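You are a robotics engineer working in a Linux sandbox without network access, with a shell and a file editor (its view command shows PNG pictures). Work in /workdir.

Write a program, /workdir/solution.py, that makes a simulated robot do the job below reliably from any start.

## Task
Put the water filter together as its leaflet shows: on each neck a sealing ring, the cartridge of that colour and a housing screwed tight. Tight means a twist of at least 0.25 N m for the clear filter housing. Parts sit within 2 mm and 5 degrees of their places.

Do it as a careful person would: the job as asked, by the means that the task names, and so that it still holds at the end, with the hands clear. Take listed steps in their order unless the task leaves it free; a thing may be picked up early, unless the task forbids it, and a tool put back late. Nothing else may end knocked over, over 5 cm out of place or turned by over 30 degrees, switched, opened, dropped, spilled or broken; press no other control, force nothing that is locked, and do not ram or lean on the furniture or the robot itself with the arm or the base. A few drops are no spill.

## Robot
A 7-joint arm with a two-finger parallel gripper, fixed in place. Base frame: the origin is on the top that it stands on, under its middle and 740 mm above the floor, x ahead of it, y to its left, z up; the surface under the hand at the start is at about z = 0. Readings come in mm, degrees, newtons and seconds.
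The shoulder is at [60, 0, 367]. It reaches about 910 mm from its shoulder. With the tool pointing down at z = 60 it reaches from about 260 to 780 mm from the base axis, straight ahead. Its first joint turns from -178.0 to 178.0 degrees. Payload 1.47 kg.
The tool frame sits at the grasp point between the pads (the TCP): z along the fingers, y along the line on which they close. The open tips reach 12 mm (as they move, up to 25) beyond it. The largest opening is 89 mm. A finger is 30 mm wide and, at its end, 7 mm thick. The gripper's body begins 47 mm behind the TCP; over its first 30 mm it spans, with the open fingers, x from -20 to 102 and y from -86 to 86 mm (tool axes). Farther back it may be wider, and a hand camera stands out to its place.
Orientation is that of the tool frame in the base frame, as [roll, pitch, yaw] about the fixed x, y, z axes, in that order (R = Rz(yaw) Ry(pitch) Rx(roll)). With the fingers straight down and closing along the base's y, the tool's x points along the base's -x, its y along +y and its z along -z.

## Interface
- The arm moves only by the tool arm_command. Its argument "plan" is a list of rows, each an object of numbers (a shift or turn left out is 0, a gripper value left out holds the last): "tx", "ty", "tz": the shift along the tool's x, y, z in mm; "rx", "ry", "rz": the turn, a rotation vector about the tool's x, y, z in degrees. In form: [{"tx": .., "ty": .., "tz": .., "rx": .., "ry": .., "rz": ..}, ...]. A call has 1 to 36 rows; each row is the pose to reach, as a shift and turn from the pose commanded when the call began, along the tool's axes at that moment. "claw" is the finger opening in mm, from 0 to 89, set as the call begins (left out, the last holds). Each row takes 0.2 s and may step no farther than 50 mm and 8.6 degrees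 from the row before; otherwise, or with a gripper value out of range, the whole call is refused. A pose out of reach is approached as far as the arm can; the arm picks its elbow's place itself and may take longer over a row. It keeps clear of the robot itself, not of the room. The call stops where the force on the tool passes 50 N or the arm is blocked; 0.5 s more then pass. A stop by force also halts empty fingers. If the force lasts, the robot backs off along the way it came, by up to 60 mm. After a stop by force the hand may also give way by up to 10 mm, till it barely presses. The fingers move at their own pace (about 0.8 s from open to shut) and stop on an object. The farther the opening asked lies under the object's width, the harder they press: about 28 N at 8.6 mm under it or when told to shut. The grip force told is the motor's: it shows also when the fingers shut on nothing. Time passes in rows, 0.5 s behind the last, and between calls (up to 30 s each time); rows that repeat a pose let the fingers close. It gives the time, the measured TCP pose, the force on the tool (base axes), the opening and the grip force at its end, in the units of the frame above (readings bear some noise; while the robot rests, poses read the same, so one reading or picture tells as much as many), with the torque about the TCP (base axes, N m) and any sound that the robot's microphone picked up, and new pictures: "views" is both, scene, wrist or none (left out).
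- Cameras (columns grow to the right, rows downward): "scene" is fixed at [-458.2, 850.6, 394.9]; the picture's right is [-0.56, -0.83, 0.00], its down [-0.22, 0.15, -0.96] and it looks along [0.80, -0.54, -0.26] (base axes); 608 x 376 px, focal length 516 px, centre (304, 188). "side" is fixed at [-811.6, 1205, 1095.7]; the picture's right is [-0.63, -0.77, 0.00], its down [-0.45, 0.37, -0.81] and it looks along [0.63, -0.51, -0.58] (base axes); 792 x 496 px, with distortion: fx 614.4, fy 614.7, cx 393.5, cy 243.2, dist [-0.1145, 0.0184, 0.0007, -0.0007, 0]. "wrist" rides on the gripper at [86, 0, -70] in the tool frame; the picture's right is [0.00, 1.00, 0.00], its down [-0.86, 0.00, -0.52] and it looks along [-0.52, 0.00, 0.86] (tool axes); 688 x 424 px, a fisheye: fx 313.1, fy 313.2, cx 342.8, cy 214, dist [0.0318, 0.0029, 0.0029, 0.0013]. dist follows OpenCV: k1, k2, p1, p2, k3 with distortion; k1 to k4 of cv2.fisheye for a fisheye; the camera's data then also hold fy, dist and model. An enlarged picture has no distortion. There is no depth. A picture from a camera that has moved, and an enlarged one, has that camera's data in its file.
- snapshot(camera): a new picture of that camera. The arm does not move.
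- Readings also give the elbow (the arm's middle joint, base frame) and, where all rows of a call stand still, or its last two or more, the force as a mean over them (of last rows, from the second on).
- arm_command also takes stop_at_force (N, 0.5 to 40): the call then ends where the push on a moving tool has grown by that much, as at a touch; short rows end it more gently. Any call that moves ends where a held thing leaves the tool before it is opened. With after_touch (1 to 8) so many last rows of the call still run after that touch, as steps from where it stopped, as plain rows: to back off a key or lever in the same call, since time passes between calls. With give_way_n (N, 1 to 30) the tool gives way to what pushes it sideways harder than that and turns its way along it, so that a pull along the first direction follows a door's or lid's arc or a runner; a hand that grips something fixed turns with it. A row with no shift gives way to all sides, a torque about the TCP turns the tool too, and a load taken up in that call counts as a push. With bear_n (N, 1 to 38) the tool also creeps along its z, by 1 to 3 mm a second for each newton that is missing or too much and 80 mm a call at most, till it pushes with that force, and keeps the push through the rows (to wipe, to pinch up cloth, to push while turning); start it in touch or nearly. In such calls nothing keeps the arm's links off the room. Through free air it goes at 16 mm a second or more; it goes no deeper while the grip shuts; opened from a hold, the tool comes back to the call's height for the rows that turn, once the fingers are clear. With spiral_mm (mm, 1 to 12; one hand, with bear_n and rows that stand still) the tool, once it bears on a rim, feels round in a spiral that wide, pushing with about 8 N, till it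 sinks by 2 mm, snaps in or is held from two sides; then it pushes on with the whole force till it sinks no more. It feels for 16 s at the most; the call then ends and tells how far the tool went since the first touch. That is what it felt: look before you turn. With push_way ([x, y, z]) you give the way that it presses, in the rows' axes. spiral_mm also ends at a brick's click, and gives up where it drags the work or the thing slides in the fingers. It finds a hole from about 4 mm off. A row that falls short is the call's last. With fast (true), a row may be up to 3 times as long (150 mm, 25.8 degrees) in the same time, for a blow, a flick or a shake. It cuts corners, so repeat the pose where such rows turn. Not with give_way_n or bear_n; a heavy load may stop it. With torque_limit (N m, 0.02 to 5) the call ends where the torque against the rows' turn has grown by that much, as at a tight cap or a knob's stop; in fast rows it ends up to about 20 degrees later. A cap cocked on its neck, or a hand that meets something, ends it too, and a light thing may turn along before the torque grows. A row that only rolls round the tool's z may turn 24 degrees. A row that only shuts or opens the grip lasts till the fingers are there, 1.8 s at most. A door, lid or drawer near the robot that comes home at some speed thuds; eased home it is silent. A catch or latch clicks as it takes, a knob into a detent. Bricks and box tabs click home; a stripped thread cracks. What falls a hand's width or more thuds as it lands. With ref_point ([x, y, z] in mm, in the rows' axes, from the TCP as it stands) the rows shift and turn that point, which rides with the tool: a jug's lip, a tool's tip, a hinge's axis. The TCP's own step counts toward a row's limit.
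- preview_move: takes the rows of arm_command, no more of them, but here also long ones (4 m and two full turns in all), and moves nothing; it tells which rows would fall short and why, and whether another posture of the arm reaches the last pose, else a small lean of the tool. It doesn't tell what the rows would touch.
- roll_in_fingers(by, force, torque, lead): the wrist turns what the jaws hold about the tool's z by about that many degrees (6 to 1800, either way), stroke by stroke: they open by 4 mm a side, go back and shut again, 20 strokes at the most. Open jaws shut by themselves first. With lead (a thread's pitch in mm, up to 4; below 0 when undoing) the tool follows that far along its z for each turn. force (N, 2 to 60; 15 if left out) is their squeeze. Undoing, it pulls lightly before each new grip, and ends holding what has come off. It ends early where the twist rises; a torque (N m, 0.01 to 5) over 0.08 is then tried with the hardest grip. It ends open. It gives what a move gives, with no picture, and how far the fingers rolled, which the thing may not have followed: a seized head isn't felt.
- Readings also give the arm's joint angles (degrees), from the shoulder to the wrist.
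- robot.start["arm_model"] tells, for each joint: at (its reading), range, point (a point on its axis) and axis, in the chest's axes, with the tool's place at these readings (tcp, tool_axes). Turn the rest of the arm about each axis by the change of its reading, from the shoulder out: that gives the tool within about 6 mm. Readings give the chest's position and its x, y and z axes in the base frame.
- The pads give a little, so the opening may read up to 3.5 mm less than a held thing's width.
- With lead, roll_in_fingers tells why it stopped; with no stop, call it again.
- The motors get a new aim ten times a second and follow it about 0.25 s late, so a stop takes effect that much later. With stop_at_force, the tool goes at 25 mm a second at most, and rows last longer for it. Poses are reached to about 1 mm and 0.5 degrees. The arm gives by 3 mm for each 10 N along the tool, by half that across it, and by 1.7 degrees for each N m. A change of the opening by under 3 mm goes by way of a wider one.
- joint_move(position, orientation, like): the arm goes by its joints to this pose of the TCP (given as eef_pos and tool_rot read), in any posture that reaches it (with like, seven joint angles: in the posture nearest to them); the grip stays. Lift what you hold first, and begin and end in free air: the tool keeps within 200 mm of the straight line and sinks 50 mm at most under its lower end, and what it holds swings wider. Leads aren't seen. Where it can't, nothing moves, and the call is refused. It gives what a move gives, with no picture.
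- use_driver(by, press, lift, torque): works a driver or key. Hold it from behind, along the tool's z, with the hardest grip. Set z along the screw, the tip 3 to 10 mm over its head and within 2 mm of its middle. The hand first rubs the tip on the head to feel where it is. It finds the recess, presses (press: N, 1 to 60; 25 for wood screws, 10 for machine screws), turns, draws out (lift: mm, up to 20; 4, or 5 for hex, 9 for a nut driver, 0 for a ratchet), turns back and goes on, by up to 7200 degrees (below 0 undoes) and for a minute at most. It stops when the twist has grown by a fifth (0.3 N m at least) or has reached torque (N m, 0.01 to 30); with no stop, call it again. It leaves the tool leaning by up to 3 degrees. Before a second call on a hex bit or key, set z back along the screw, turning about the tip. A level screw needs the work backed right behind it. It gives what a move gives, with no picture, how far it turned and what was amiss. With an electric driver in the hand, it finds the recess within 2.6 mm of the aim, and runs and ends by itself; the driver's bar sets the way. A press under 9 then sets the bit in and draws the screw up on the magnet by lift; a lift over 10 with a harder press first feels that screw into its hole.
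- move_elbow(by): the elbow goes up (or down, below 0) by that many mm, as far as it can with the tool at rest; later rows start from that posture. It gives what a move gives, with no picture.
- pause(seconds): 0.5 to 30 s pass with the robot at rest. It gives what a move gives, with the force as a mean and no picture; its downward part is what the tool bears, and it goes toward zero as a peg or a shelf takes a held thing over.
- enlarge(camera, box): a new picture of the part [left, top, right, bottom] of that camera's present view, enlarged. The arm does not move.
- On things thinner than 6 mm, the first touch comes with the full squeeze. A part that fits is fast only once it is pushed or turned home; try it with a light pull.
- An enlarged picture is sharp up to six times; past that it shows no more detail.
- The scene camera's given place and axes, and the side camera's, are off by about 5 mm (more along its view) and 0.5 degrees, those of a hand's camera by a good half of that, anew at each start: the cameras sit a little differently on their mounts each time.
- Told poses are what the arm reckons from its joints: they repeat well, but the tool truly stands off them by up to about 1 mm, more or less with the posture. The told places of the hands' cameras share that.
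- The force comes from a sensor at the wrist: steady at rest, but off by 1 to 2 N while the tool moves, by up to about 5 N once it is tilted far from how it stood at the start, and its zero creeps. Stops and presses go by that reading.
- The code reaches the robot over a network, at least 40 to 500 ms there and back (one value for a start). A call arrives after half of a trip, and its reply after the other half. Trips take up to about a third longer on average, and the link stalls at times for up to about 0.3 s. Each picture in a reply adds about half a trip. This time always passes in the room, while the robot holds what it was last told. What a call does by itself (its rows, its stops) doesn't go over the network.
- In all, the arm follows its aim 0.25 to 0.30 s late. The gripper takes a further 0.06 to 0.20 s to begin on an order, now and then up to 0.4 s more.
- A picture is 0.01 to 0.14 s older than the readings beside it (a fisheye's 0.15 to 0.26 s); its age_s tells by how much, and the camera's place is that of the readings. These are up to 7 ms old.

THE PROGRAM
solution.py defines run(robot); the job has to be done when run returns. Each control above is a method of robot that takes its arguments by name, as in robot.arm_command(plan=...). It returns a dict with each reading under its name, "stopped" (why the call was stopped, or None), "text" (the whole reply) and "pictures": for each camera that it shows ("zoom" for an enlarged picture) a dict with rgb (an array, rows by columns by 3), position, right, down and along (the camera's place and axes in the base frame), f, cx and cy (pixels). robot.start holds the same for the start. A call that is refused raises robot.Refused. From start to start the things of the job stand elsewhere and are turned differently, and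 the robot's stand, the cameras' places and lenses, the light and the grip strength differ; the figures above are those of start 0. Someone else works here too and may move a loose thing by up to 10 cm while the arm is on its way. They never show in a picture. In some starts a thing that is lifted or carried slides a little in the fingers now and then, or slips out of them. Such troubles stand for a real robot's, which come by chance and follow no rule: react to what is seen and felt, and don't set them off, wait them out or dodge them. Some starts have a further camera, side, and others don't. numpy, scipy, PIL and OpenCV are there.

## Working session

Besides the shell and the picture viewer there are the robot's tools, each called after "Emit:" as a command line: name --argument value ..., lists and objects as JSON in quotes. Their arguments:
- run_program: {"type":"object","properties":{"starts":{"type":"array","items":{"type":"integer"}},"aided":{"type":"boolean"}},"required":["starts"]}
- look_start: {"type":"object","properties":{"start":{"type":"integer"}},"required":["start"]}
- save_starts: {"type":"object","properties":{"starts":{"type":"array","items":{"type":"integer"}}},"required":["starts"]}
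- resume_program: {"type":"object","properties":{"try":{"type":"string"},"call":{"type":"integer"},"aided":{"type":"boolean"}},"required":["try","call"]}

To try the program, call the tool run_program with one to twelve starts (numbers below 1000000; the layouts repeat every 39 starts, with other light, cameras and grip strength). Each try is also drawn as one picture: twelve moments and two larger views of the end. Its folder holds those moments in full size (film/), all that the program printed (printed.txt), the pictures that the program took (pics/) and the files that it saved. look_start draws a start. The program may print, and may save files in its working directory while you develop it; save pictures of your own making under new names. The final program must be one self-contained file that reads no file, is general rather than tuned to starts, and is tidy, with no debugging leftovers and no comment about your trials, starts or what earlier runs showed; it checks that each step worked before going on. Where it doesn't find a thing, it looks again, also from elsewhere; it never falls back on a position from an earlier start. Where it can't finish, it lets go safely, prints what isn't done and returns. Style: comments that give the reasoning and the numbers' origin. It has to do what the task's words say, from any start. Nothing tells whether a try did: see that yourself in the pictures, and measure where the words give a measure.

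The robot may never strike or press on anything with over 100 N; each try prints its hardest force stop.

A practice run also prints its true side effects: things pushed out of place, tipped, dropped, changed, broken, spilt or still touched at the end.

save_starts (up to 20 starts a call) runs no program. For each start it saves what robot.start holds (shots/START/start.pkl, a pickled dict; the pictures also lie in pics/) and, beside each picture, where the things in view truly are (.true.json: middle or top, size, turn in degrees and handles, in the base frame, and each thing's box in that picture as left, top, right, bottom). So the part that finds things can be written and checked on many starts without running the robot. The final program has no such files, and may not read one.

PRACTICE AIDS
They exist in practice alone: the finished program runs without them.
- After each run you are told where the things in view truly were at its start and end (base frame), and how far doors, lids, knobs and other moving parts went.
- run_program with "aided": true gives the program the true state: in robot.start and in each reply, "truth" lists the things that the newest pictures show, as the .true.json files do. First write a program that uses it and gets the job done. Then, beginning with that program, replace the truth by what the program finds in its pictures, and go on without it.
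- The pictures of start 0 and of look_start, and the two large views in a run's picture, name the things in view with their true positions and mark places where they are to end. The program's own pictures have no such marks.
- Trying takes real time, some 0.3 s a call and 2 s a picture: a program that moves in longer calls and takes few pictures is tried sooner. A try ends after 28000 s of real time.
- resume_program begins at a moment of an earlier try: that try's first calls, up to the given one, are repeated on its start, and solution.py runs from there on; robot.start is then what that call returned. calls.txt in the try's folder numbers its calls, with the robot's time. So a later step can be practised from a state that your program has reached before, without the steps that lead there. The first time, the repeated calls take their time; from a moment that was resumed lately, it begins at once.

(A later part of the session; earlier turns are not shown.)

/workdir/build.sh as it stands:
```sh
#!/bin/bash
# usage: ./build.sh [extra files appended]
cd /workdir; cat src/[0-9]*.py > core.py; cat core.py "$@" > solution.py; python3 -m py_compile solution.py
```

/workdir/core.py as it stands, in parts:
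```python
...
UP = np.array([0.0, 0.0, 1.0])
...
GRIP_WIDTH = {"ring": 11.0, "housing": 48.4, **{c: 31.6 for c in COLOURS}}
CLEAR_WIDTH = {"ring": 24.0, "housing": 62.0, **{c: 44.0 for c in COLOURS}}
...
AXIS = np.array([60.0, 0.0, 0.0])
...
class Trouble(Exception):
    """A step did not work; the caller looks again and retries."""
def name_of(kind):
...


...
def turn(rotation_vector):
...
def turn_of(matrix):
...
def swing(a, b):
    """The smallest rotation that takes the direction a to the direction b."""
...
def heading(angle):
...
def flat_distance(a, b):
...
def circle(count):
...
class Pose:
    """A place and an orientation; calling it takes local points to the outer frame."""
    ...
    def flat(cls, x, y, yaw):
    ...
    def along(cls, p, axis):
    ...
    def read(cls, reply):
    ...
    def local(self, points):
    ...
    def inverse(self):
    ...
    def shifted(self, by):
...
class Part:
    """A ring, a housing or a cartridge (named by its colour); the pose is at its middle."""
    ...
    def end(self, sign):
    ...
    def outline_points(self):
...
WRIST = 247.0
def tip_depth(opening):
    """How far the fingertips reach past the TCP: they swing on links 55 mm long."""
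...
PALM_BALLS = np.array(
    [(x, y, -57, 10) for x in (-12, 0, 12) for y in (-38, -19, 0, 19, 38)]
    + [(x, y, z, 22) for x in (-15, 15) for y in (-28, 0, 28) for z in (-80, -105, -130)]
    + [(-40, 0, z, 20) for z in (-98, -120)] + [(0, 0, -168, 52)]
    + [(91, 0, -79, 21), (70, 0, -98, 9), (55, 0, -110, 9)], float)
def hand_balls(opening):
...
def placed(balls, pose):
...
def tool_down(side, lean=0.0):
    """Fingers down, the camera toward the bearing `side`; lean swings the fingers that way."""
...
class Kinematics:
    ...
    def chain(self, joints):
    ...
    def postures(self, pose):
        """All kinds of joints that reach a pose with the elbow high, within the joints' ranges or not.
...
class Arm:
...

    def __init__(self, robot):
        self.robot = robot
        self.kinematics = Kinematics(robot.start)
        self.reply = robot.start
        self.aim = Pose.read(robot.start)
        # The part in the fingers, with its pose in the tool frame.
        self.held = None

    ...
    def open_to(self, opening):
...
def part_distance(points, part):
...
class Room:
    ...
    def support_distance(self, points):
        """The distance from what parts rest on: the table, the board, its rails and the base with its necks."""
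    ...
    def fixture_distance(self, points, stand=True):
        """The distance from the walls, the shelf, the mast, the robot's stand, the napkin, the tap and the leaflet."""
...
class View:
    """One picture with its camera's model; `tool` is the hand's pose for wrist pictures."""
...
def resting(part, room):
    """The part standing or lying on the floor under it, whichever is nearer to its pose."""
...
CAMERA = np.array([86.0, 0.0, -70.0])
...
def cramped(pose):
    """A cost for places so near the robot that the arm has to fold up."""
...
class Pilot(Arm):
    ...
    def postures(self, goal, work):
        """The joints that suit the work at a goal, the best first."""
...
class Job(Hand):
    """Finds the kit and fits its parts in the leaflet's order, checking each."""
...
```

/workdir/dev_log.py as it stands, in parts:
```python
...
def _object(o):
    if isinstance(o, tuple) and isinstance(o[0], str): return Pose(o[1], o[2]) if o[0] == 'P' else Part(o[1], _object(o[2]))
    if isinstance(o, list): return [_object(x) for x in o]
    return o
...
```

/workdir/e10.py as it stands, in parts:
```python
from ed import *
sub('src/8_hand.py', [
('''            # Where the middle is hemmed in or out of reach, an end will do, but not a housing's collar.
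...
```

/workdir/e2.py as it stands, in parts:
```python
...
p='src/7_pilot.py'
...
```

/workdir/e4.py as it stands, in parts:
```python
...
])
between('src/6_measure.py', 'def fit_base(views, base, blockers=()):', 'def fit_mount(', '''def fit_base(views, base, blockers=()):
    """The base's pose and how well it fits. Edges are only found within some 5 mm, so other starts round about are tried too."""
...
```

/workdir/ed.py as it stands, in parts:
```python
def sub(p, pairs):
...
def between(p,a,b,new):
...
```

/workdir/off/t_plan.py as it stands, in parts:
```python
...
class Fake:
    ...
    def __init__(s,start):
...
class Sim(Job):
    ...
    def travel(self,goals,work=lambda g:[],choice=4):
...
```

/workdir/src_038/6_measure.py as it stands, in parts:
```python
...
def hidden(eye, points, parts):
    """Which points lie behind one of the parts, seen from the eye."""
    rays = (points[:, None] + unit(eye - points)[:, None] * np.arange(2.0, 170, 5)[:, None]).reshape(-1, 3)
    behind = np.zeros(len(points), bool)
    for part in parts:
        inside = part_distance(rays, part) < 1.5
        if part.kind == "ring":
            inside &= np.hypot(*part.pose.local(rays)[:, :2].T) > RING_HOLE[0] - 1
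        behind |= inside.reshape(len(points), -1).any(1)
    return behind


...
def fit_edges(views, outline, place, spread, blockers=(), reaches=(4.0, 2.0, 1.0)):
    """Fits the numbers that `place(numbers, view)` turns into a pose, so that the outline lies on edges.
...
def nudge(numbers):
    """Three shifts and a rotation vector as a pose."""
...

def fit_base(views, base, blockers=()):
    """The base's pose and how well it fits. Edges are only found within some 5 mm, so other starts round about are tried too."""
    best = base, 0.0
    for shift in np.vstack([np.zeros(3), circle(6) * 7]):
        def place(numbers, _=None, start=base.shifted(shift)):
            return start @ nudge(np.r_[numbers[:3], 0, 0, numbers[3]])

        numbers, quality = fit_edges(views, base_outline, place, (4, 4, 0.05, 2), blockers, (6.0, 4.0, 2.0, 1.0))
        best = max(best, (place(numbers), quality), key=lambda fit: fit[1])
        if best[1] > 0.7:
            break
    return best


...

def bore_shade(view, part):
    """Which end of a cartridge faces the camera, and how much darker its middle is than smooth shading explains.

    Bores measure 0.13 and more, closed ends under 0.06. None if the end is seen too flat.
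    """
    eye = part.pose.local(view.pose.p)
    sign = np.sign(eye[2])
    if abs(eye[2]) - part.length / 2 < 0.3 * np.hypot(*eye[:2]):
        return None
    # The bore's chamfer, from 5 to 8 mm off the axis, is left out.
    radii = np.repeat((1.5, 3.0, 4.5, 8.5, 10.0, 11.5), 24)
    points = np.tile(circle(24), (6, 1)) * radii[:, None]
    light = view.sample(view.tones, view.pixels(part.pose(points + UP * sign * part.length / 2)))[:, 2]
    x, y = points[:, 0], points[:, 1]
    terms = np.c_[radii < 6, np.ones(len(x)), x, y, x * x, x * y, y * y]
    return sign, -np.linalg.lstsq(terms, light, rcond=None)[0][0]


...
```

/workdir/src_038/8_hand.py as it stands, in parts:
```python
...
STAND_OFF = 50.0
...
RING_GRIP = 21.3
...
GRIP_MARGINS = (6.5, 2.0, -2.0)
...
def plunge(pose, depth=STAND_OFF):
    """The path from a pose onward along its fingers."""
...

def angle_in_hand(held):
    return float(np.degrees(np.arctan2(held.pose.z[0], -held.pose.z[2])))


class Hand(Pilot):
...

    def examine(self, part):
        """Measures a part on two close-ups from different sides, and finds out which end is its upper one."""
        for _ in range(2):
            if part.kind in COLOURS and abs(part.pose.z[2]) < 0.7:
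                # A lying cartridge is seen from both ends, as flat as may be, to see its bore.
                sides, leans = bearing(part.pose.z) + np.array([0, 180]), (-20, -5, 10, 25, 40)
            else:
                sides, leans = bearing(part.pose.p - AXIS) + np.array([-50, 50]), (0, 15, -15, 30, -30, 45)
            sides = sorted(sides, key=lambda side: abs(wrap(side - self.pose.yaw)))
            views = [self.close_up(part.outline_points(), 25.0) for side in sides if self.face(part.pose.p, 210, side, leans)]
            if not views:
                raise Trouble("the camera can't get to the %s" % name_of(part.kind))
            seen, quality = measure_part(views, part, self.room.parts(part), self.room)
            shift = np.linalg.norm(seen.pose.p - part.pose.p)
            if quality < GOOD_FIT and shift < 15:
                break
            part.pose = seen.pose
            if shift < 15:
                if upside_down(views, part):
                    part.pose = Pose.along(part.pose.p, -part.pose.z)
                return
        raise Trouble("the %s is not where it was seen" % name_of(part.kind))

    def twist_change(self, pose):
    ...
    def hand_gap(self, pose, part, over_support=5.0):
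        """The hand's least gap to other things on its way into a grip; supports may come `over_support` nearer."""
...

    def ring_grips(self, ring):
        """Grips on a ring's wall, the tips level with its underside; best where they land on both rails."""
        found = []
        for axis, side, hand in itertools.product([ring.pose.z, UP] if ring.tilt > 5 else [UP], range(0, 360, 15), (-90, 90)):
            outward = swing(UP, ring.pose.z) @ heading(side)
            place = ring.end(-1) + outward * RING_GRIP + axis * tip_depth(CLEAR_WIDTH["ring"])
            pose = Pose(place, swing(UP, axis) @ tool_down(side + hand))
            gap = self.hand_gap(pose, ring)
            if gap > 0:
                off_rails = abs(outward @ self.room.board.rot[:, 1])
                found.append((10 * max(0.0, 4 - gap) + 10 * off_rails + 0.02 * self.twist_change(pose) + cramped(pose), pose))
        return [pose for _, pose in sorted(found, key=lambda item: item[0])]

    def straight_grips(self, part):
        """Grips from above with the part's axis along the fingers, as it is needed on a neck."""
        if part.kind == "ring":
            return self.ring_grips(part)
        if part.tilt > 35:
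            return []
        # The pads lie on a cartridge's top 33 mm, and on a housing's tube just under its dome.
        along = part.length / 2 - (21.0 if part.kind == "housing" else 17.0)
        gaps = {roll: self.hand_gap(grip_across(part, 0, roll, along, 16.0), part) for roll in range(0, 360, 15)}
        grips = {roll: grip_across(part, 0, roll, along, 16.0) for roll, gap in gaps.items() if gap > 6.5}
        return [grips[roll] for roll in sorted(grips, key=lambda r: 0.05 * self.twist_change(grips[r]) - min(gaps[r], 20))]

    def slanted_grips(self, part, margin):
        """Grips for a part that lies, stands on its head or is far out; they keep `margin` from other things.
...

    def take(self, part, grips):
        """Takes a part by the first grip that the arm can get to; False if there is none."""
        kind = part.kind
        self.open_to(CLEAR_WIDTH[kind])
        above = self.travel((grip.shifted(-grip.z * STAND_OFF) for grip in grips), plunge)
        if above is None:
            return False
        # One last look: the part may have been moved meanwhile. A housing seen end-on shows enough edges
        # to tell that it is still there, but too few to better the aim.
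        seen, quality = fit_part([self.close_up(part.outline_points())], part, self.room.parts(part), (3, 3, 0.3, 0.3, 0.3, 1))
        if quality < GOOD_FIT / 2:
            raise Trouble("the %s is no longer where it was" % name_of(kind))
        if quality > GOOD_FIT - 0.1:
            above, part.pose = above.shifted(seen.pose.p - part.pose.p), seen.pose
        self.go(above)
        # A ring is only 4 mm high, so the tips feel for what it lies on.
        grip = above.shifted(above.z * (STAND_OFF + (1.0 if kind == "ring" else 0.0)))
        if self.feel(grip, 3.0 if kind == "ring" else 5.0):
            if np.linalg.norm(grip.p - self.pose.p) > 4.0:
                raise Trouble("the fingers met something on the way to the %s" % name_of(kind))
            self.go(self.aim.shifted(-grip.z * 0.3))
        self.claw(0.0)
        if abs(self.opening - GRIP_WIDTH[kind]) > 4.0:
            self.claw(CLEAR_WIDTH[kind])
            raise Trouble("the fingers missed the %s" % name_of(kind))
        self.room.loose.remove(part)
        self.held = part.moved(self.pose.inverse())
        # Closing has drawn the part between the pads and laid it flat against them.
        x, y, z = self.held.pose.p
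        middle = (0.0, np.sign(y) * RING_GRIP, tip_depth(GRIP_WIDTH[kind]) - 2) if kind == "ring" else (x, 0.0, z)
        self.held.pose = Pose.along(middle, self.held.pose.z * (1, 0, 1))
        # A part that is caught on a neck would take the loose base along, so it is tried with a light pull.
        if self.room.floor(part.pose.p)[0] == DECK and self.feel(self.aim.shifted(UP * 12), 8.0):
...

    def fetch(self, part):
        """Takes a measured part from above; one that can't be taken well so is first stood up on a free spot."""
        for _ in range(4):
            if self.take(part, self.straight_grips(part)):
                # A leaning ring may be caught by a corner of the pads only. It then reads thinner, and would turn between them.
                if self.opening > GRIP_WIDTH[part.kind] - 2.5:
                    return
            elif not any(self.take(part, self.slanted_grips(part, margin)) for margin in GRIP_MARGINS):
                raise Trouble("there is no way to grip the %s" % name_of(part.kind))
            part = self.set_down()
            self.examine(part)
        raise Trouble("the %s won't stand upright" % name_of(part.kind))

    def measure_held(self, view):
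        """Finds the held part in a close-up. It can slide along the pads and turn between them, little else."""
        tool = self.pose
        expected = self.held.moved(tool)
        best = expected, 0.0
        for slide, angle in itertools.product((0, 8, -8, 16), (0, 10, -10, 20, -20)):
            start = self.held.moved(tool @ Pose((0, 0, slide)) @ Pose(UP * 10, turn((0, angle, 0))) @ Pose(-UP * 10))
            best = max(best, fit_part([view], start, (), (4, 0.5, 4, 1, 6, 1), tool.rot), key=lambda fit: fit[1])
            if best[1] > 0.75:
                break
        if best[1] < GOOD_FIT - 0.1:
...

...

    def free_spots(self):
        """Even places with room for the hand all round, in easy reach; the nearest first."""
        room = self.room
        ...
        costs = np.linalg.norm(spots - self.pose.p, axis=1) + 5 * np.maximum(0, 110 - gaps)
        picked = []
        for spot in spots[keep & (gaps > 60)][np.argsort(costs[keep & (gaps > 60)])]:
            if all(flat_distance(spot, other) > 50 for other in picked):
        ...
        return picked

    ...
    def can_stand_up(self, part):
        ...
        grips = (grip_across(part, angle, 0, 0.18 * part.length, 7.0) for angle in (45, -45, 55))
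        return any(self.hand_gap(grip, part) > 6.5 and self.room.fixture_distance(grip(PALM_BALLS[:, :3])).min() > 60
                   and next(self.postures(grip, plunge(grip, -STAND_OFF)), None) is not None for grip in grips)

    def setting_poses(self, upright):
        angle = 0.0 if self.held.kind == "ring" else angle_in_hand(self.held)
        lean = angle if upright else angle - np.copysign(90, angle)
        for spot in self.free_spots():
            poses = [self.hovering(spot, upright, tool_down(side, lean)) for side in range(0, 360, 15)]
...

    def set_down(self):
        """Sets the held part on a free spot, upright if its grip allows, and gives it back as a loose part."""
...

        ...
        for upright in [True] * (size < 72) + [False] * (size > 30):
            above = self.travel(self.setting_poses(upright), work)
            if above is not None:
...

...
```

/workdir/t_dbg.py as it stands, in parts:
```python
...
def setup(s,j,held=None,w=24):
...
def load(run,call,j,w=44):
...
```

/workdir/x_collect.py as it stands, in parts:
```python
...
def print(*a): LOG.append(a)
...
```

```bash
cd /workdir && export OMP_NUM_THREADS=1 && python3 - <<'EOF'
from ed import sub, between
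between('src/8_hand.py', '    def ring_grips(self, ring):', '    def straight_grips', '''    def ring_grips(self, ring, shares, margin):
        """Grips on a ring's wall, the tips level with its underside; best where they land on both rails.

        The hand takes on one of the `shares` of the ring's tilt.
        """
        tilt, found = swing(UP, ring.pose.z), []
        for share, side, hand in itertools.product(shares if ring.tilt > 5 else [0.0], range(0, 360, 15), (-90, 90)):
            lean, outward = turn(turn_of(tilt) * share), tilt @ heading(side)
            pose = Pose(ring.end(-1) + outward * RING_GRIP + lean @ UP * tip_depth(CLEAR_WIDTH["ring"]), lean @ tool_down(side + hand))
            gap = self.hand_gap(pose, ring)
            # The pads have to be about square to the wall.
            if gap > margin and abs(outward @ pose.z) < 0.45:
                off_rails = abs(outward @ self.room.board.rot[:, 1])
                found.append((10 * max(0.0, 4 - gap) + 10 * off_rails + 0.02 * self.twist_change(pose) + cramped(pose), pose))
        return [pose for _, pose in sorted(found, key=lambda item: item[0])]

''')
between('src/8_hand.py', '    def fetch(self, part):', '    def measure_held', '''    def take_slanted(self, part):
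        return any(self.take(part, self.slanted_grips(part, margin)) for margin in GRIP_MARGINS)

    def make_room(self, part):
        """Moves aside the loose part that is most in the way of a grip on `part`."""
        room = self.room
        others, room.loose = [other for other in room.loose if other is not part], [part]
        grips = itertools.chain(self.straight_grips(part), *(self.slanted_grips(part, margin) for margin in GRIP_MARGINS))
        grip = next((grip for grip in grips if self.can_grip(grip)), None)
        room.loose += others
        if grip is not None:
            balls = np.vstack([placed(hand_balls(CLEAR_WIDTH[part.kind]), pose) for pose in plunge(grip, -STAND_OFF)])
            gaps = {other: (part_distance(balls[:, :3], other) - balls[:, 3]).min() for other in others}
            for other in sorted((other for other in others if gaps[other] < 15), key=gaps.get):
                self.examine(other)
                if self.take(other, self.straight_grips(other)) or self.take_slanted(other):
                    self.set_down()
                    return
        raise Trouble("there is no way to grip the %s" % name_of(part.kind))

    def fetch(self, part):
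        """Takes a measured part from above; one that can't be taken well so is first stood up on a free spot."""
        for _ in range(5):
            if self.take(part, self.straight_grips(part)):
                # A leaning ring may be caught by a corner of the pads only. It then reads thinner, and would turn between them.
                if self.opening > GRIP_WIDTH[part.kind] - 2.5:
                    return
                part = self.set_down()
            elif self.take_slanted(part):
                part = self.set_down()
            else:
                self.make_room(part)
            self.examine(part)
        raise Trouble("the %s won't stand upright" % name_of(part.kind))

''')
sub('src/8_hand.py', [
("            return self.ring_grips(part)\n", "            return self.ring_grips(part, [1.0], 0.0)\n"),
("""        if part.kind == "ring":
            return
        choices""", """        if part.kind == "ring":
            yield from self.ring_grips(part, np.linspace(0, 1, 5), margin)
            return
        choices"""),
('''    def take(self, part, grips):
        """Takes a part by the first grip that the arm can get to; False if there is none."""
        kind = part.kind
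        self.open_to(CLEAR_WIDTH[kind])
        above = self.travel((grip.shifted(-grip.z * STAND_OFF) for grip in grips), plunge)
''', '''    def can_grip(self, grip):
        return next(self.postures(grip, plunge(grip, -STAND_OFF)), None) is not None

    def take(self, part, grips):
        """Takes a part by the first grip that the arm can get to; False if there is none."""
        kind = part.kind
        self.open_to(CLEAR_WIDTH[kind])
        goals = (grip.shifted(-grip.z * STAND_OFF) for grip in grips)
        above = self.travel((goal for goal in goals if not any(alike(goal, other) for other in self.hindered)), plunge)
'''),
('''            if np.linalg.norm(grip.p - self.pose.p) > 4.0:
''', '''            if np.linalg.norm(grip.p - self.pose.p) > 4.0:
                self.hindered.append(above)
'''),
('''        if abs(self.opening - GRIP_WIDTH[kind]) > 4.0:
''', '''        if abs(self.opening - GRIP_WIDTH[kind]) > 4.0:
            self.hindered.append(above)
'''),
('''def angle_in_hand(held):''', '''def alike(a, b):
    """Whether two poses are the same but for the errors of measuring."""
    return np.linalg.norm(a.p - b.p) < 4 and np.linalg.norm(turn_of(a.rot.T @ b.rot)) < 20


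def angle_in_hand(held):'''),
('''    def examine(self, part):''', '''    def __init__(self, robot):
        super().__init__(robot)
        # Poses from which a grip has failed; they are not tried again.
        self.hindered = []

    def examine(self, part):'''),
('''self.room.fixture_distance(grip(PALM_BALLS[:, :3])).min() > 60
                   and next(self.postures(grip, plunge(grip, -STAND_OFF)), None) is not None for grip in grips)''',
 '''self.room.fixture_distance(grip(PALM_BALLS[:, :3])).min() > 60
                   and self.can_grip(grip) for grip in grips)'''),
('''    def free_spots(self):
        """Even places with room for the hand all round, in easy reach; the nearest first."""''',
 '''    def free_spots(self, lean):
        """Even places with room for the hand all round, in easy reach of a hand that leans so much; the nearest first."""'''),
('''        picked = []
        for spot in spots[keep''', '''        costs += 3 * np.maximum(0, 290 + WRIST * abs(heading(lean)[1]) - reach)
        picked = []
        for spot in spots[keep'''),
("for spot in self.free_spots():", "for spot in self.free_spots(lean if upright else 45):"),
])
between('src/6_measure.py', 'def fit_base(views', 'def bore_shade', '''def best_of_starts(fit, base):
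    """Edges are only found within some 5 mm, so a fit of the base is begun from other places round about too, if need be."""
    fits = []
    for shift in np.vstack([np.zeros(3), circle(6) * 7]):
        fits.append(fit(base.shifted(shift)))
        if fits[-1][-1] > 0.7:
            break
    return max(fits, key=lambda found: found[-1])


def fit_base(views, base, blockers=()):
    """The base's pose and how well it fits."""
    def fit(start):
        def place(numbers, _=None):
            return start @ nudge(np.r_[numbers[:3], 0, 0, numbers[3]])

        numbers, quality = fit_edges(views, base_outline, place, (4, 4, 0.05, 2), blockers, (6.0, 4.0, 2.0, 1.0))
        return place(numbers), quality

    return best_of_starts(fit, base)


def fit_mount(views, base):
    """The error of the camera's mount, the base's pose and the fit's quality, from pictures with the hand turned different ways."""
    def mount(numbers):
        return Pose(CAMERA) @ nudge(numbers) @ Pose(-CAMERA)

    def fit(start):
        def moved(numbers):
            return start @ nudge(np.r_[numbers[6:9], 0, 0, numbers[9]])

        def place(numbers, view):
            return view.tool @ mount(numbers).inverse() @ view.tool.inverse() @ moved(numbers)

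        numbers, quality = fit_edges(views, base_outline, place, [3.0] * 3 + [0.4] * 3 + [5, 5, 0.5, 2], (), (7.0, 5.0, 3.0, 2.0, 1.0))
        return mount(numbers), moved(numbers), quality

    return best_of_starts(fit, base)


''')
EOF
./build.sh; grep -n "fit_mount\|find_base" runs/038_start124/log.txt | cut -c1-150; cat runs/038_start124/pics/040_zoom.json; ls runs/038_start124/pics | grep zoom | head -20 | tr '\n' ' '; sed -n 1,200p t_plan.py
```

```text
23:  30    38   70  find_base  -> P[217.3 -95.1   0. ]/y-134.2/l0
33:  44    63  109  fit_mount  -> (P[ 2.4 -5.9 -1.3]/y0.4/l0, P[221.5 -92.2  -0. ]/y-135.2/l0, 0.44)
55:  70    97  168  find_base  -> P[218.2 -95.2   0. ]/y-133.7/l0
66:  85   122  203  fit_mount  -> (P[ 2.8 -1.4 -3.6]/y0.2/l0, P[219.3 -97.1   0.4]/y-135.0/l0, 0.46)
112: 147   199  331  find_base  -> P[216.7 -94.6   0. ]/y-133.0/l0
119: 156   223  365  fit_mount  -> (P[-2.4  4.  -0. ]/y0.2/l0, P[212.  -97.3   0.1]/y-135.0/l0, 0.91)
{"position": [189.7, -93.8, 263.8], "right": [0.0122, 0.9999, 0.003], "down": [0.9601, -0.0126, 0.2794], "along": [0.2794, -0.0006, -0.9602], "f": 508.9, "cx": 339.6, "cy": 484.4, "age_s": 0.249}040_zoom.json 040_zoom.png 049_zoom.json 049_zoom.png 053_zoom.json 053_zoom.png 094_zoom.json 094_zoom.png 098_zoom.json 098_zoom.png 101_zoom.json 101_zoom.png 176_zoom.json 176_zoom.png 179_zoom.json 179_zoom.png 183_zoom.json 183_zoom.png 186_zoom.json 186_zoom.png """offline planner test: python3 t_plan.py [-v] [-r seed] layouts..."""
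import sys,pickle,glob,json,time,traceback
import core
from core import *
np.set_printoptions(suppress=True,precision=0,linewidth=200)
def things(s):
    th={}
    for f in glob.glob(f'shots/{s}/pics/*.true.json'):
        for t in json.load(open(f))['things']: th[(t['name'],tuple(t['centre']))]=t
    return list(th.values())
class Refused(Exception): pass
class Fake:
    Refused=Refused
    def __init__(s,start):
        s.start=start; s.K=Kinematics(start); s.j=np.array(start['joint angles']); s.cmd=Pose.read(start); s.w=88.8; s.grip=0; s.t=0; s.calls=0; s.lev=99; s.rolls=0; s.j7=0; s.refs=0; s.heldhops=0; s.hops=0; s.jump=0; s.short=0; s.top=0; s.tilt=0; s.tops=[]; s.j5=0
    def reply(s,stopped=None):
        s.calls+=1; _,_,P=s.K.chain(s.j); pts=s.K.chain(s.j)[0]
        return {'eef_pos':P.p.tolist(),'tool_rot':Rotation.from_matrix(P.rot).as_euler('xyz',degrees=True).tolist(),'joint angles':s.j.tolist(),'gripper_width':s.w,'grasp_force':0,'stopped':stopped,'time':s.t,'elbow':pts[3],'force':[0,0,0]}
    def poses(s,plan): return [s.cmd@Pose((r['tx'],r['ty'],r['tz']),turn((r['rx'],r['ry'],r['rz']))) for r in plan]
    def run(s,poses):
        for P in poses:
            j=s.K.solve(P,s.j)
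            if j is None: s.short+=1; s.cmd=s.K.chain(s.j)[2]; return
            s.jump=max(s.jump,np.abs(j-s.j)[:6].max()); s.j=j; s.cmd=P; s.j5=max(s.j5,np.abs(j[[0,2,4]]).max()); s.lev=min(s.lev,s.K.leverage(j)); s.t+=.2
            if V and s.K.leverage(j)<19: print('      LOW %.0f'%s.K.leverage(j),[f.name for f in traceback.extract_stack()[3:-2]],P.p,j)
    def arm_command(s,plan,claw=None,**k):
        if claw is not None: s.w=max(claw,s.grip if claw==0 else 0); s.t+=1
        s.run(s.poses(plan)); s.t+=.5; return s.reply()
    def preview_move(s,plan): return {'text':'ok' if s.K.track(s.poses(plan),s.j) else 'fall short'}
    def joint_move(s,position,orientation,like):
        like=np.array(like); u=np.random.default_rng(np.abs(np.round(like[:6]/14)+50).astype(int)).random(); v=np.random.default_rng(np.abs(like*100).astype(int)).random()
        bad=s.K.chain(like)[0][3][1]>60 and like[1]<-28; odd=like[5]<-10
        if v<((1 if u<.25 else .7 if u<.6 else .1) if bad else (1 if u<.06 else .5 if u<.2 else 0) if odd else (1 if u<.01 else .02)): s.refs+=1; raise Refused('no way')
        P,J=s.K.jacobian(like); n=np.linalg.svd(J)[2][-1]
        j=s.K.solve(P,like+n*.055*(n@(s.K.limits.mean(1)-like)))
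        j0=s.j; s.j=like if j is None else j; s.cmd=s.K.chain(s.j)[2]
        if s.job.held is not None:
            for q in np.linspace(j0,s.j,5): Q=s.K.chain(q)[2]; s.top=max(s.top,Q.p[2]); s.tilt=max(s.tilt,angle_between(Q.z,-UP))
        pass; s.t+=1.5; s.hops+=1; s.heldhops+=s.job.held is not None; return s.reply()
    def roll_in_fingers(s,by,**k):
        if s.j[6]+by>125: s.j7+=1
        s.rolls+=by; s.run([s.cmd@Pose(rot=turn(UP*a)) for a in range(12,by+1,12)]); s.t+=8; s.w=72
        return s.reply('torque asked for' if s.rolls%1080==0 else None)
V='-v' in sys.argv; FLIP=-90 if '-f' in sys.argv else 90
class Sim(Job):
    def close_up(self,*a): self.pics+=1; return None
    def snapshot(self): self.pics+=1; return View(self.lens)
    def measure_held(self,view): pass
    def take(self,part,grips):
        self.robot.grip=GRIP_WIDTH[part.kind]; r=super().take(part,grips); self.robot.grip=0
        if V and r: print('   took',part.kind,part.pose.p,'angle %.0f'%angle_in_hand(self.held),self.joints)
        return r
    def set_down(self):
        self.sets+=1; p=super().set_down(); p.pose=resting(p,self.room).pose
        if V: print('   set',p.kind,p.pose.p,p.pose.z*57,self.joints)
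        return p
    def sits_home(self,part,index): return True
    def travel(self,goals,work=lambda g:[],choice=4):
        t=time.time(); h=self.robot.hops; r=super().travel(goals,work,choice)
        if V and (r is None or self.robot.hops>h or time.time()-t>3): print('     travel',sys._getframe(1).f_code.co_name,None if r is None else r.p,'hops',self.robot.hops-h,self.joints,'%.1fs'%(time.time()-t))
        if r is None and sys._getframe(1).f_code.co_name=='face': self.blind+=1
        self.detours+=self.robot.hops>h
        R=self.robot
        if R.top: R.tops.append('%d/%d'%(R.top,R.tilt)); R.top=R.tilt=0
        return r
core.measure_part=lambda views,part,b,room:(part,1.0)
core.fit_part=lambda views,part,*a,**k:(part,1.0)
core.fit_base=lambda views,base,*a:(base,1.0)
core.upside_down=lambda v,p:False
def layout(s,job,rng,shake):
    T=things(s); rings=[t for t in T if 'ring' in t['name']]; y=rings[0]['yaw']+180
    r=np.array([t['centre'] for t in rings]); B=Pose.flat(*(r.mean(0)[:2]+215*heading(y)[:2]),y)
    if len(rings)!=3 or B.local(AXIS)[1]>0:
        b=[t for t in T if 'board' in t['name']][0]; B=Pose.flat(*b['centre'][:2],b['yaw'])
    room=job.room; room.board=B; base=B@Pose((-15,-60,0))
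    L=[t for t in T if 'leaflet' in t['name']]
    leaf=(Pose.flat(*L[0]['centre'][:2],L[0]['yaw']) if L else B@Pose((50,275,0)))@Pose((0,-91,0))
    N=[t for t in T if 'napkin' in t['name']]; nap=(np.r_[N[0]['centre'][:2],0],110.) if N else None
    parts=[Part('ring',B@Pose((-215,v,22))) for v in (-95,0,95)]
    for t in T:
        k='housing' if 'housing' in t['name'] else t['name'].split()[0] if 'cartridge' in t['name'] else None
        if k: parts.append(Part(k,Pose.along(t['centre'],heading(t['yaw']+FLIP) if t['tilt']>45 else UP)))
    if not L:
        def gap(u):
            room.leaflet=B@Pose((u,184,0)); return min(30,min(room.fixture_distance(p.outline_points()).min() for p in parts))
        room.unknown_height=-np.inf; leaf=B@Pose((max((50,20,80,-11,110),key=gap),184,0)); room.leaflet=None; room.unknown_height=LEAFLET_HEIGHT
    return base,leaf,nap,parts
def one(s,seed):
    rng=np.random.default_rng(seed); st=pickle.load(open(f'shots/{s}/start.pkl','rb')); R=Fake(st); job=Sim(R); R.job=job; job.pics=job.sets=job.blind=job.detours=0
    base,leaf,nap,parts=layout(s,job,rng,0); room=job.room; t0=time.time(); note=''
    try:
        job.go(raised(job.aim,320)); job.look_round(NEAR_SPOTS)
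        room.base,room.leaflet,room.napkin=base,leaf,nap; room.unknown_height=OVER_PARTS
        nb=len(job.base_views()); job.labels=COLOURS; room.unknown_height=-np.inf; room.loose=parts
        if nb<3: note+=' baseviews%d'%nb
        if seed:
            for p in parts:
                if rng.random()<.4:
                    for _ in range(30):
                        q=Part(p.kind,p.pose.shifted(heading(rng.uniform(0,360))*rng.uniform(30,100)))
                        if seed%2==0 and q.kind!='ring': q.pose=Pose.along(q.pose.p,heading(rng.uniform(0,360)))
                        q=resting(q,room); pts=q.outline_points()
                        if room.clearance(np.c_[pts,np.zeros(len(pts))],but=p,over_support=10)>9 and np.ptp(room.floor(pts))==0 and room.floor(pts)[0]<DECK and (np.abs(room.board.local(q.pose.p)[:2])<TABLE_HALF-40).all(): p.pose=q.pose; break
        while min(map(len,room.stacks))<3:
            k,i=job.next_step()
            if not any(p.kind==k for p in room.loose): room.stacks[i].append(k); note+=' no-'+k; continue
            if V: print('fit',k,i)
            try: job.fit(k,i)
            except Trouble as e:
                p=min((p for p in room.loose if p.kind==k),key=lambda p:flat_distance(p.pose.p,room.neck(i)),default=None)
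                note+=' FAIL[%s %d: %s %s]'%(k,i,e,None if p is None else (p.pose.p,p.pose.z*57,round(flat_distance(p.pose.p,AXIS))))
                if job.held is None and p is not None: room.loose.remove(p)
                job.held=None; room.stacks[i].append(k); job.let_go()
    except Exception: note+=traceback.format_exc()[-500:]
    note+=' jmax%d tops '%R.j5+' '.join(R.tops)
    if R.j7: note+=' J7x%d'%R.j7
    print(s,seed,'t%.0f calls %d pics %d sets %d blind %d detours %d hops %d/%d ref %d/%d lev %.0f jump %.0f short %d cpu %.0f'%(R.t,R.calls,job.pics,job.sets,job.blind,job.detours,R.hops,R.heldhops,R.refs,len(job.refused),R.lev,R.jump,R.short,time.time()-t0),note,flush=True)
if __name__=='__main__':
    a=[x for x in sys.argv[1:] if x not in ('-v','-f')]; seed=0
    if a and a[0]=='-r': seed=int(a[1]); a=a[2:]
    for s in map(int,a): one(s,seed)
```

```bash
cd /workdir && export OMP_NUM_THREADS=1 && cat > t_mount.py <<'EOF'
from core import *
import core, json, pickle, time
from PIL import Image
np.set_printoptions(suppress=True,precision=1,linewidth=200)
st=pickle.load(open('shots/7/start.pkl','rb')); cam=Pose.read(st).inverse()@View(st['pictures']['wrist']).told
def view(run,n,w=88.8):
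    j=json.load(open(f'runs/{run}/pics/{n:03d}_zoom.json')); j['rgb']=np.array(Image.open(f'runs/{run}/pics/{n:03d}_zoom.png').convert('RGB'))
    v=View(j); return View(j,v.told@cam.inverse(),w)
if __name__=='__main__':
  for ns,b in (((40,49,53),(217.3,-95.1,-134.2)),((94,98,101),(218.2,-95.2,-133.7)),((176,179,183),(216.7,-94.6,-133))):
    vs=[view('038_start124',n) for n in ns]; t=time.time()
    m,base,q=fit_mount(vs,Pose.flat(*b)); print(vs[0].tool.p, m.p, turn_of(m.rot), m(CAMERA)-CAMERA, base.p, base.yaw, q, time.time()-t)
EOF
python3 t_mount.py; grep -h "fit_mount" runs/03[2-8]*/log.txt | sed 's/.*-> //' 
```

```text
[254.2 -94.1 174. ] [-2.5  3.8  0.1] [-0.1 -0.4  0.3] [-2.   4.1  0.7] [211.8 -97.4   0. ] -135.08485094396255 0.884344237608919 2.065755605697632
[268.2 -45.4 159.9] [-2.5  2.3  1.5] [-0.2 -0.2  0.3] [-2.2  2.5  1.8] [211.5 -95.7  -0.9] -135.18619574235643 0.7169418329146745 1.665980577468872
[253.8 -84.2 173.5] [-2.4  3.9 -0. ] [-0.2 -0.3  0.2] [-2.   4.   0.5] [212.  -97.3   0.1] -135.02129172759885 0.9009121990061297 0.3743140697479248
(P[-2.7  0.4  6. ]/y-0.0/l0, P[ 330.3 -218.4    0.2]/y-180.0/l0, 0.99)
(P[-0.3 -1.7  1.7]/y0.0/l0, P[ 330.3 -217.9    0.1]/y179.9/l0, 1.00)
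(P[-3.7 -0.5 -0. ]/y0.1/l0, P[ 176.9 -133.8   -0.1]/y-135.0/l0, 0.93)
(P[-2.5 -1.6  3.2]/y0.1/l0, P[210.1 -97.8   0.2]/y-135.3/l0, 0.91)
(P[-1.2 -0.1 -2.9]/y0.0/l0, P[ 328.7 -218.7   -0.1]/y-179.9/l0, 0.99)
(P[ 1.3  0.6 -1. ]/y0.0/l0, P[ 176.7 -134.1   -0. ]/y-135.0/l0, 0.93)
(P[-2.5 -1.2  6.5]/y0.3/l0, P[  30.4 -219.2    0.1]/y179.6/l0, 0.94)
(P[-1.1  2.5  2.4]/y-0.1/l0, P[ 328.6 -219.1    0.1]/y-179.9/l0, 0.99)
(P[-1.   0.   0.3]/y-0.0/l0, P[ 330.7 -219.3    0. ]/y-179.8/l0, 0.99)
(P[-2.  -1.1 -2. ]/y0.0/l0, P[ 330.9 -218.8   -0.1]/y-179.9/l0, 1.00)
(P[2.5 0.2 1.1]/y0.2/l0, P[283.2 -28.2  -0. ]/y-135.3/l0, 0.98)
(P[-4.2  0.3  1.2]/y0.2/l0, P[  80.4 -219.1    0.1]/y179.9/l0, 0.94)
(P[ 1.   2.6 -0.2]/y-0.1/l0, P[ 329.3 -219.7   -0. ]/y-179.9/l0, 1.00)
(P[-0.1 -0.9  0.2]/y-0.1/l0, P[211.7 -99.    0.1]/y-135.0/l0, 0.89)
(P[0.1 1.2 1.2]/y-0.0/l0, P[ 329.2 -218.8    0. ]/y-180.0/l0, 0.99)
(P[2.4 1.7 0.8]/y0.0/l0, P[ 175.1 -133.7    0.1]/y-135.1/l0, 0.91)
(P[-0.6  0.9 -2.9]/y-0.1/l0, P[ 175.7 -133.4    0. ]/y-134.9/l0, 0.94)
(P[-0.8 -1.3 -6.1]/y0.1/l0, P[281.5 -26.3  -0.1]/y-135.5/l0, 0.97)
(P[-2.5  0.5 -0. ]/y-0.0/l0, P[218.2 230.7   0. ]/y-90.1/l0, 0.99)
(P[ 1.3  0.3 -3.2]/y0.1/l0, P[246.5 -61.9  -0.1]/y-135.4/l0, 0.97)
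(P[ 2.4 -5.9 -1.3]/y0.4/l0, P[221.5 -92.2  -0. ]/y-135.2/l0, 0.44)
(P[ 2.8 -1.4 -3.6]/y0.2/l0, P[219.3 -97.1   0.4]/y-135.0/l0, 0.46)
(P[-2.4  4.  -0. ]/y0.2/l0, P[212.  -97.3   0.1]/y-135.0/l0, 0.91)
(P[ 2.3 -2.  -7. ]/y0.0/l1, P[ 330.5 -218.7   -0.2]/y179.9/l0, 1.00)
(P[ 1.1  0.7 -0.3]/y-0.0/l0, P[ 329.7 -219.7   -0. ]/y179.8/l0, 1.00)
(P[-2.7  0.5  4.5]/y-0.1/l0, P[ 329.5 -219.8    0.1]/y179.5/l0, 0.98)
(P[ 1.8  1.1 -1. ]/y-0.0/l0, P[ 330.5 -218.    -0. ]/y-179.8/l0, 1.00)
(P[ 3.4  0.3 -4.5]/y0.3/l0, P[281.7 -28.3  -0.1]/y-135.2/l0, 0.98)
(P[ 1.2 -2.3 -0.1]/y-0.1/l0, P[245.2 -62.7   0.1]/y-134.9/l0, 0.97)
(P[-1.   0.4  0.7]/y-0.2/l0, P[  79.9 -218.7    0. ]/y179.8/l0, 0.95)
(P[-1.3 -1.3  1.8]/y0.3/l0, P[246.8 -61.3   0.2]/y-135.3/l0, 0.97)
```

```bash
cd /workdir && export OMP_NUM_THREADS=1 && sed -i 's/if fits\[-1\]\[-1\] > 0.7:/if fits[-1][-1] > 0.85:/' src/6_measure.py && ./build.sh && python3 t_mount.py; cat resume.sh; cat > t_x.py <<'EOF'
from t_dbg import *
import t_plan; t_plan.V=True
np.set_printoptions(suppress=True,precision=1,linewidth=200)
for margins in ((6.5,2.0,-2.0),(6.5,2.0)):
    core.GRIP_MARGINS=margins
    job=load('038_start142',493,[32,24,-49,130,31,38,39],24); K=job.kinematics; room=job.room
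    ring=[p for p in room.loose if p.kind=='ring'][0]; ring.pose=Pose.along((491.4,-147.1,20.3),(-32,25,40))
    t=time.time(); job.fit('ring',2); print(room.stacks,time.time()-t)
EOF
python3 t_x.py
```

```text
[254.2 -94.1 174. ] [-2.5  3.8  0.1] [-0.1 -0.4  0.3] [-2.   4.1  0.7] [211.8 -97.4   0. ] -135.08485094396255 0.884344237608919 2.024733304977417
[268.2 -45.4 159.9] [-2.9  3.6 -0. ] [-0.2 -0.2  0.2] [-2.6  3.7  0.3] [212.1 -97.2   0.2] -135.05907250717357 0.9152797202365155 1.99566650390625
[253.8 -84.2 173.5] [-2.4  3.9 -0. ] [-0.2 -0.3  0.2] [-2.   4.   0.5] [212.  -97.3   0.1] -135.02129172759885 0.9009121990061297 0.403367280960083
#!/bin/bash
# usage: ./resume.sh runs/NNN_startS CALL [extras]  -> builds solution.py with that state
cd /workdir; echo "_STATE = ($2, '$(base64 -w0 $1/state_$(printf %03d $2).pkl)')" > _state.py; shift; shift; ./build.sh dev_log.py _state.py "$@"
     travel take None hops 0 [ 15.6  17.6 -34.4 132.3  17.7  34.3 -58.5] 0.0s
     travel take None hops 0 [ 15.6  17.6 -34.4 132.3  17.7  34.3 -58.5] 0.3s
     travel take None hops 0 [ 15.6  17.6 -34.4 132.3  17.7  34.3 -58.5] 0.3s
   took ring [ 491.4 -147.1   20.3] angle 34 [  -9.5   30.5   -7.9  140.5   10.7   -1.4 -161.7]
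   set ring [403.3 -84.1  14. ] [ 0.  0. 57.] [  11.8    8.7  -25.3  155.6   12.8   16.9 -145.6]
   took ring [403.3 -84.1  14. ] angle 0 [ -2.8  22.9  -7.1 152.2  28.5   5.8  22.2]
     travel carry_to [242.2 -82.9 100.9] hops 4 [-88.6  22.1  80.3 160.6 123.8 -26.5 119.3] 4.2s
[['ring'], ['ring'], ['ring']] 6.4320783615112305
     travel take None hops 0 [ 15.6  17.6 -34.4 132.3  17.7  34.3 -58.5] 0.0s
     travel take None hops 0 [ 15.6  17.6 -34.4 132.3  17.7  34.3 -58.5] 0.3s
     travel take None hops 0 [ 15.6  17.6 -34.4 132.3  17.7  34.3 -58.5] 0.3s
   took housing [492.6 -71.2  62.6] angle 0 [ 26.4  24.9 -33.6 132.8  28.   30.4  24.6]
   set housing [445.6 -41.5  63. ] [ 0.  0. 57.] [ 38.2   7.1 -43.1 145.8  10.   29.3  31.5]
     travel take None hops 0 [ 11.4  16.8 -30.3 132.4  15.1  33.9 -56.7] 0.0s
     travel take None hops 0 [ 11.4  16.8 -30.3 132.4  15.1  33.9 -56.7] 0.3s
   took ring [ 491.4 -147.1   20.3] angle -23 [ -1.1  34.5 -14.5 147.2   4.8 -21.4  28.6]
   set ring [303.5 269.3   2. ] [ 0.  0. 57.] [ 76.1  16.6 -26.6 149.7  26.   17.  -19.6]
   took ring [303.5 269.3   2. ] angle 0 [  73.9   27.9  -15.3  147.7   53.6    8.8 -127.9]
     travel carry_to [242.9 -88.4 100.9] hops 5 [-91.3  25.7  82.1 161.  118.9 -29.3 -42.2] 3.9s
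[['ring'], ['ring'], ['ring']] 7.951300144195557
```

```bash
cd /workdir && export OMP_NUM_THREADS=1 && python3 - <<'EOF'
from ed import sub
sub('src/8_hand.py', [
("""                    self.set_down()
                    return
        raise Trouble("there is no way""", """                    self.set_down(lambda spot: flat_distance(spot, part.pose.p) > 170)
                    return
        raise Trouble("there is no way"""),
("def setting_poses(self, upright):", "def setting_poses(self, upright, allowed):"),
("for spot in self.free_spots(lean if upright else 45):", "for spot in filter(allowed, self.free_spots(lean if upright else 45)):"),
('''    def set_down(self):
        """Sets the held part on a free spot, upright''', '''    def set_down(self, allowed=lambda spot: True):
        """Sets the held part on a free spot, upright'''),
("self.setting_poses(upright), work)", "self.setting_poses(upright, allowed), work)"),
])
sub('t_plan.py',[("def set_down(self):\n        self.sets+=1; p=super().set_down()","def set_down(self,*a):\n        self.sets+=1; p=super().set_down(*a)")])
EOF
./build.sh; python3 t_x.py | tail -9; cat > t_map.py <<'EOF'
import sys; A=sys.argv[1:]
from t_dbg import *
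s=int(A[0]); kind=A[1]
job=setup(s,[0,-10,0,130,0,50,0],w=CLEAR_WIDTH[kind]); room=job.room; room.loose=[]; rng=np.random.default_rng(0)
print('layout',s,kind,'axis at',room.board.local(AXIS))
for v in range(375,-376,-50):
    line=''
    for u in range(-600,601,50):
        p=Part(kind,Pose.along(room.board((u,v,0)),UP if kind=='ring' else heading(rng.uniform(0,360)))); p=resting(p,room); pts=p.outline_points()
        if room.fixture_distance(pts).min()<0 or room.support_distance(pts).min()<-9: line+=' #'; continue
        room.loose=[p]; c='x'
        for c0,g in [('.',lambda:job.straight_grips(p))]+[(str(i),lambda m=m:job.slanted_grips(p,m)) for i,m in enumerate(GRIP_MARGINS)]:
            if any(job.can_grip(x) for x in itertools.islice(g(),60)): c=c0 if c0!='0' else '.'; break
        line+=' '+c
    print(line,flush=True)
EOF
(timeout 550 python3 t_map.py 16 ring > o1.txt & timeout 550 python3 t_map.py 11 ring > o2.txt; wait); cat o1.txt o2.txt
```

```text
[['ring'], ['ring'], ['ring']] 6.379810571670532
     travel take None hops 0 [ 15.6  17.6 -34.4 132.3  17.7  34.3 -58.5] 0.0s
     travel take None hops 0 [ 15.6  17.6 -34.4 132.3  17.7  34.3 -58.5] 0.3s
     travel take None hops 0 [ 15.6  17.6 -34.4 132.3  17.7  34.3 -58.5] 0.3s
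   took housing [492.6 -71.2  62.6] angle 0 [ 26.4  24.9 -33.6 132.8  28.   30.4  24.6]
   set housing [303.5 269.2  51. ] [ 0.  0. 57.] [ 68.1   3.7 -19.7 151.2   2.9  25.3  45.8]
   took ring [ 491.4 -147.1   20.3] angle 0 [ 36.1  59.2 -34.  148.   13.7 -47.6  56.9]
     travel carry_to [242.1 -93.9 100.9] hops 6 [-96.3  37.2  85.9 162.9 107.7 -39.2 -18.7] 3.8s
[['ring'], ['ring'], ['ring']] 6.007337331771851
layout 16 ring axis at [ -28. -237.    0.]
 # # # # # # # # # # # # # # # # # # # # # # # # #
 x x x . . . . . 2 # # # # # # # # # 2 . . x x x #
 x x . . . . . . . # # # # # # # # # . . . . x x #
 x . . . . . . . . # # # # # # # # # . . . . . x #
 . . . . . . . . . # # # # # # # # # . . . . . . #
 . . . . . . . . . . . . . . . . . . . . . . . . #
 # # # # . . . . . . . . . . . . . . . . . . . . #
 # # # # # . . . . . . . . . . . . . . . . . . . #
 # # # # # . . . . # # . # . . # x . . . . . . . #
 # # # # # . . . . # x # # # # # 2 . . . . . . . #
 . # # # . . . . . . # # # # # . . . . . . . . . #
 . . . . . . . . . x x # # # # . . . . . . . . . #
 . . . . . . . . . x # # # # # # . . . . . . . . #
 . . . . . . . . x x # # # # # # x . . . . . . . #
 . . . . . . . x x x # # # # # # x . . . . . . . #
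 . . . . . . . . x x # # # # # x . . . . . . . . #
layout 11 ring axis at [ 255. -279.    0.]
 # # # # # # # # # # # # # # # # # # # # # # # # #
 x x x x x x x x # # # # # # # # # # . . . . . . #
 x x x x x x x x # # # # # # # # # # . . . . . . #
 x x x x x x x . # # # # # # # # # # . . . . . . #
 x x x x x x . . # # # # # # # # # # . . . . . . #
 x x x x x . . . . . . . . . . . . . . . . . . . #
 x x x x x . . . . . . . . . . . . . . . . . . . #
 x x x x . . . . . . . . . . . . . . . . . . . . #
 x x x x . . . . . # # . # . . # x . . . . . . . #
 x x x x . . . . . # x # # # # # 2 . . . . . . . #
 x x x . . . . . . . # # # # # . x x x x x x . . #
 x x x . . . . . . . . . . . . x x # # # # x . . #
 x x x . . . . . . . . . . . . x # # # # # # . . #
 x x x . . . . . . . . . . . . x # # # # # # . . #
 x x x . . . . . . . . . . . . x # # # # # # . . #
 x x x . . . . . . . . . . . . x # # # # # x . . #
```

```bash
cd /workdir && ./resume.sh runs/038_start142 493 && sed -n 492,494p runs/038_start142/calls.txt
```

```text
492 719.1 s arm_command
493 719.3 s enlarge
494 728.9 s preview_move
```

Emit:
resume_program --try "038_start142" --call 493

```text
start 142: the program ran to its end; ended at 720 s after 0 calls; force stops 0; side effects: none; picture: runs/039_start142/film.png
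truly, at the start (base frame, mm): red sealing ring middle [399.0, 139.0, 22.0], turned 45.0 degrees; white filter cartridge middle [104.0, -312.0, 52.0], turned -85.0 degrees; red sealing ring middle [466.0, 71.0, 22.0], turned 45.0 degrees; black filter cartridge middle [95.0, -241.0, 52.0], turned -145.0 degrees; red sealing ring middle [533.0, 4.0, 22.0], turned 45.0 degrees; orange filter cartridge middle [379.0, -156.0, 52.0], turned -69.0 degrees; clear filter housing middle [438.0, 249.0, 63.0], turned -21.0 degrees; clear filter housing middle [492.0, -69.0, 63.0], turned -144.0 degrees; clear filter housing middle [709.0, 5.0, 26.0], turned -140.0 degrees; green parts board middle [314.0, -81.0, 10.0], turned -135.0 degrees; filter base middle [257.0, -44.0, 79.0], turned -135.0 degrees; filter leaflet middle [453.0, -332.0, 133.0], turned -133.0 degrees
truly, at the end (base frame, mm): red sealing ring middle [343.0, 33.0, 42.0], turned -135.0 degrees; white filter cartridge middle [104.0, -312.0, 52.0], turned -85.0 degrees; red sealing ring middle [596.0, 281.0, 16.0], turned -62.0 degrees; black filter cartridge middle [95.0, -241.0, 52.0], turned -145.0 degrees; red sealing ring middle [282.0, -28.0, 42.0], turned -2.0 degrees; orange filter cartridge middle [379.0, -156.0, 52.0], turned -69.0 degrees; clear filter housing middle [438.0, 249.0, 63.0], turned -21.0 degrees; clear filter housing middle [492.0, -69.0, 63.0], turned -144.0 degrees; clear filter housing middle [709.0, 5.0, 26.0], turned -140.0 degrees; filter base middle [257.0, -44.0, 79.0], turned -135.0 degrees; green parts board middle [314.0, -81.0, 10.0], turned -135.0 degrees; filter leaflet middle [453.0, -332.0, 133.0], turned -133.0 degrees
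Traceback (most recent call last):
  File "solution.py", line 2236, in run
    job.assemble(); job.finish()
    ~~~~~~~~~~~~^^
  File "solution.py", line 2117, in assemble
    self.fit(*self.next_step())
              ~~~~~~~~~~~~~~^^
  File "solution.py", line 2203, in _next_step
    return _ns(self)
  File "solution.py", line 2107, in next_step
    steps = [(("ring", self.labels[index], "housing")[level], index) for index, stack in enumerate(room.stacks) if len(stack) == level]
                       ~~~~~~~~~~~^^^^^^^
TypeError: 'Part' object is not subscriptable
```

```bash
cd /workdir && sed -i "s/    if isinstance(o, tuple) and isinstance(o\[0\], str): return Pose/    if isinstance(o, tuple) and isinstance(o[0], str) and o[0] in 'PT': return Pose/" dev_log.py t_dbg.py && sed -i "s/if isinstance(o, tuple) and isinstance(o\[0\], str): return Pose/if isinstance(o, tuple) and isinstance(o[0], str) and o[0] in 'PT': return Pose/" t_dbg.py && cat > x_stop.py <<'EOF'
_fit0 = Job.fit
def _fit(self, kind, index):
    if kind != 'ring': raise KeyError('enough')
    return _fit0(self, kind, index)
Job.fit = _fit
ATTEMPTS = 4
EOF
./resume.sh runs/038_start142 493 x_stop.py; grep -n "in 'PT'" dev_log.py
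```

```text
56:    if isinstance(o, tuple) and isinstance(o[0], str) and o[0] in 'PT': return Pose(o[1], o[2]) if o[0] == 'P' else Part(o[1], _object(o[2]))
```

Emit:
resume_program --try "038_start142" --call 493

```text
start 142: the program ran to its end; ended at 830 s after 9 calls; force stops 0; side effects: none; picture: runs/040_start142/film.png
truly, at the start (base frame, mm): red sealing ring middle [399.0, 139.0, 22.0], turned 45.0 degrees; white filter cartridge middle [104.0, -312.0, 52.0], turned -85.0 degrees; red sealing ring middle [466.0, 71.0, 22.0], turned 45.0 degrees; black filter cartridge middle [95.0, -241.0, 52.0], turned -145.0 degrees; red sealing ring middle [533.0, 4.0, 22.0], turned 45.0 degrees; orange filter cartridge middle [379.0, -156.0, 52.0], turned -69.0 degrees; clear filter housing middle [438.0, 249.0, 63.0], turned -21.0 degrees; clear filter housing middle [492.0, -69.0, 63.0], turned -144.0 degrees; clear filter housing middle [709.0, 5.0, 26.0], turned -140.0 degrees; green parts board middle [314.0, -81.0, 10.0], turned -135.0 degrees; filter base middle [257.0, -44.0, 79.0], turned -135.0 degrees; filter leaflet middle [453.0, -332.0, 133.0], turned -133.0 degrees
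truly, at the end (base frame, mm): red sealing ring middle [343.0, 33.0, 42.0], turned -135.0 degrees; white filter cartridge middle [104.0, -312.0, 52.0], turned -85.0 degrees; red sealing ring middle [596.0, 281.0, 16.0], turned -62.0 degrees; black filter cartridge middle [95.0, -241.0, 52.0], turned -145.0 degrees; red sealing ring middle [282.0, -28.0, 42.0], turned -2.0 degrees; orange filter cartridge middle [379.0, -156.0, 52.0], turned -69.0 degrees; clear filter housing middle [438.0, 249.0, 63.0], turned -21.0 degrees; clear filter housing middle [492.0, -69.0, 63.0], turned -144.0 degrees; clear filter housing middle [709.0, 5.0, 26.0], turned -140.0 degrees; filter base middle [257.0, -44.0, 79.0], turned -135.0 degrees; green parts board middle [314.0, -81.0, 10.0], turned -135.0 degrees; filter leaflet middle [453.0, -332.0, 133.0], turned -133.0 degrees
Looking again, because the camera can't get to the ring
Looking again, because the arm finds no way to look round
Looking again, because the arm finds no way to look round
Looking again, because the arm finds no way to look round
Not done: the cartridge of neck 1 from the inlet
Not done: the housing of neck 1 from the inlet
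Not done: the cartridge of neck 2 from the inlet
Not done: the housing of neck 2 from the inlet
Not done: the ring of neck 3 from the inlet
Not done: the cartridge of neck 3 from the inlet
Not done: the housing of neck 3 from the inlet
```

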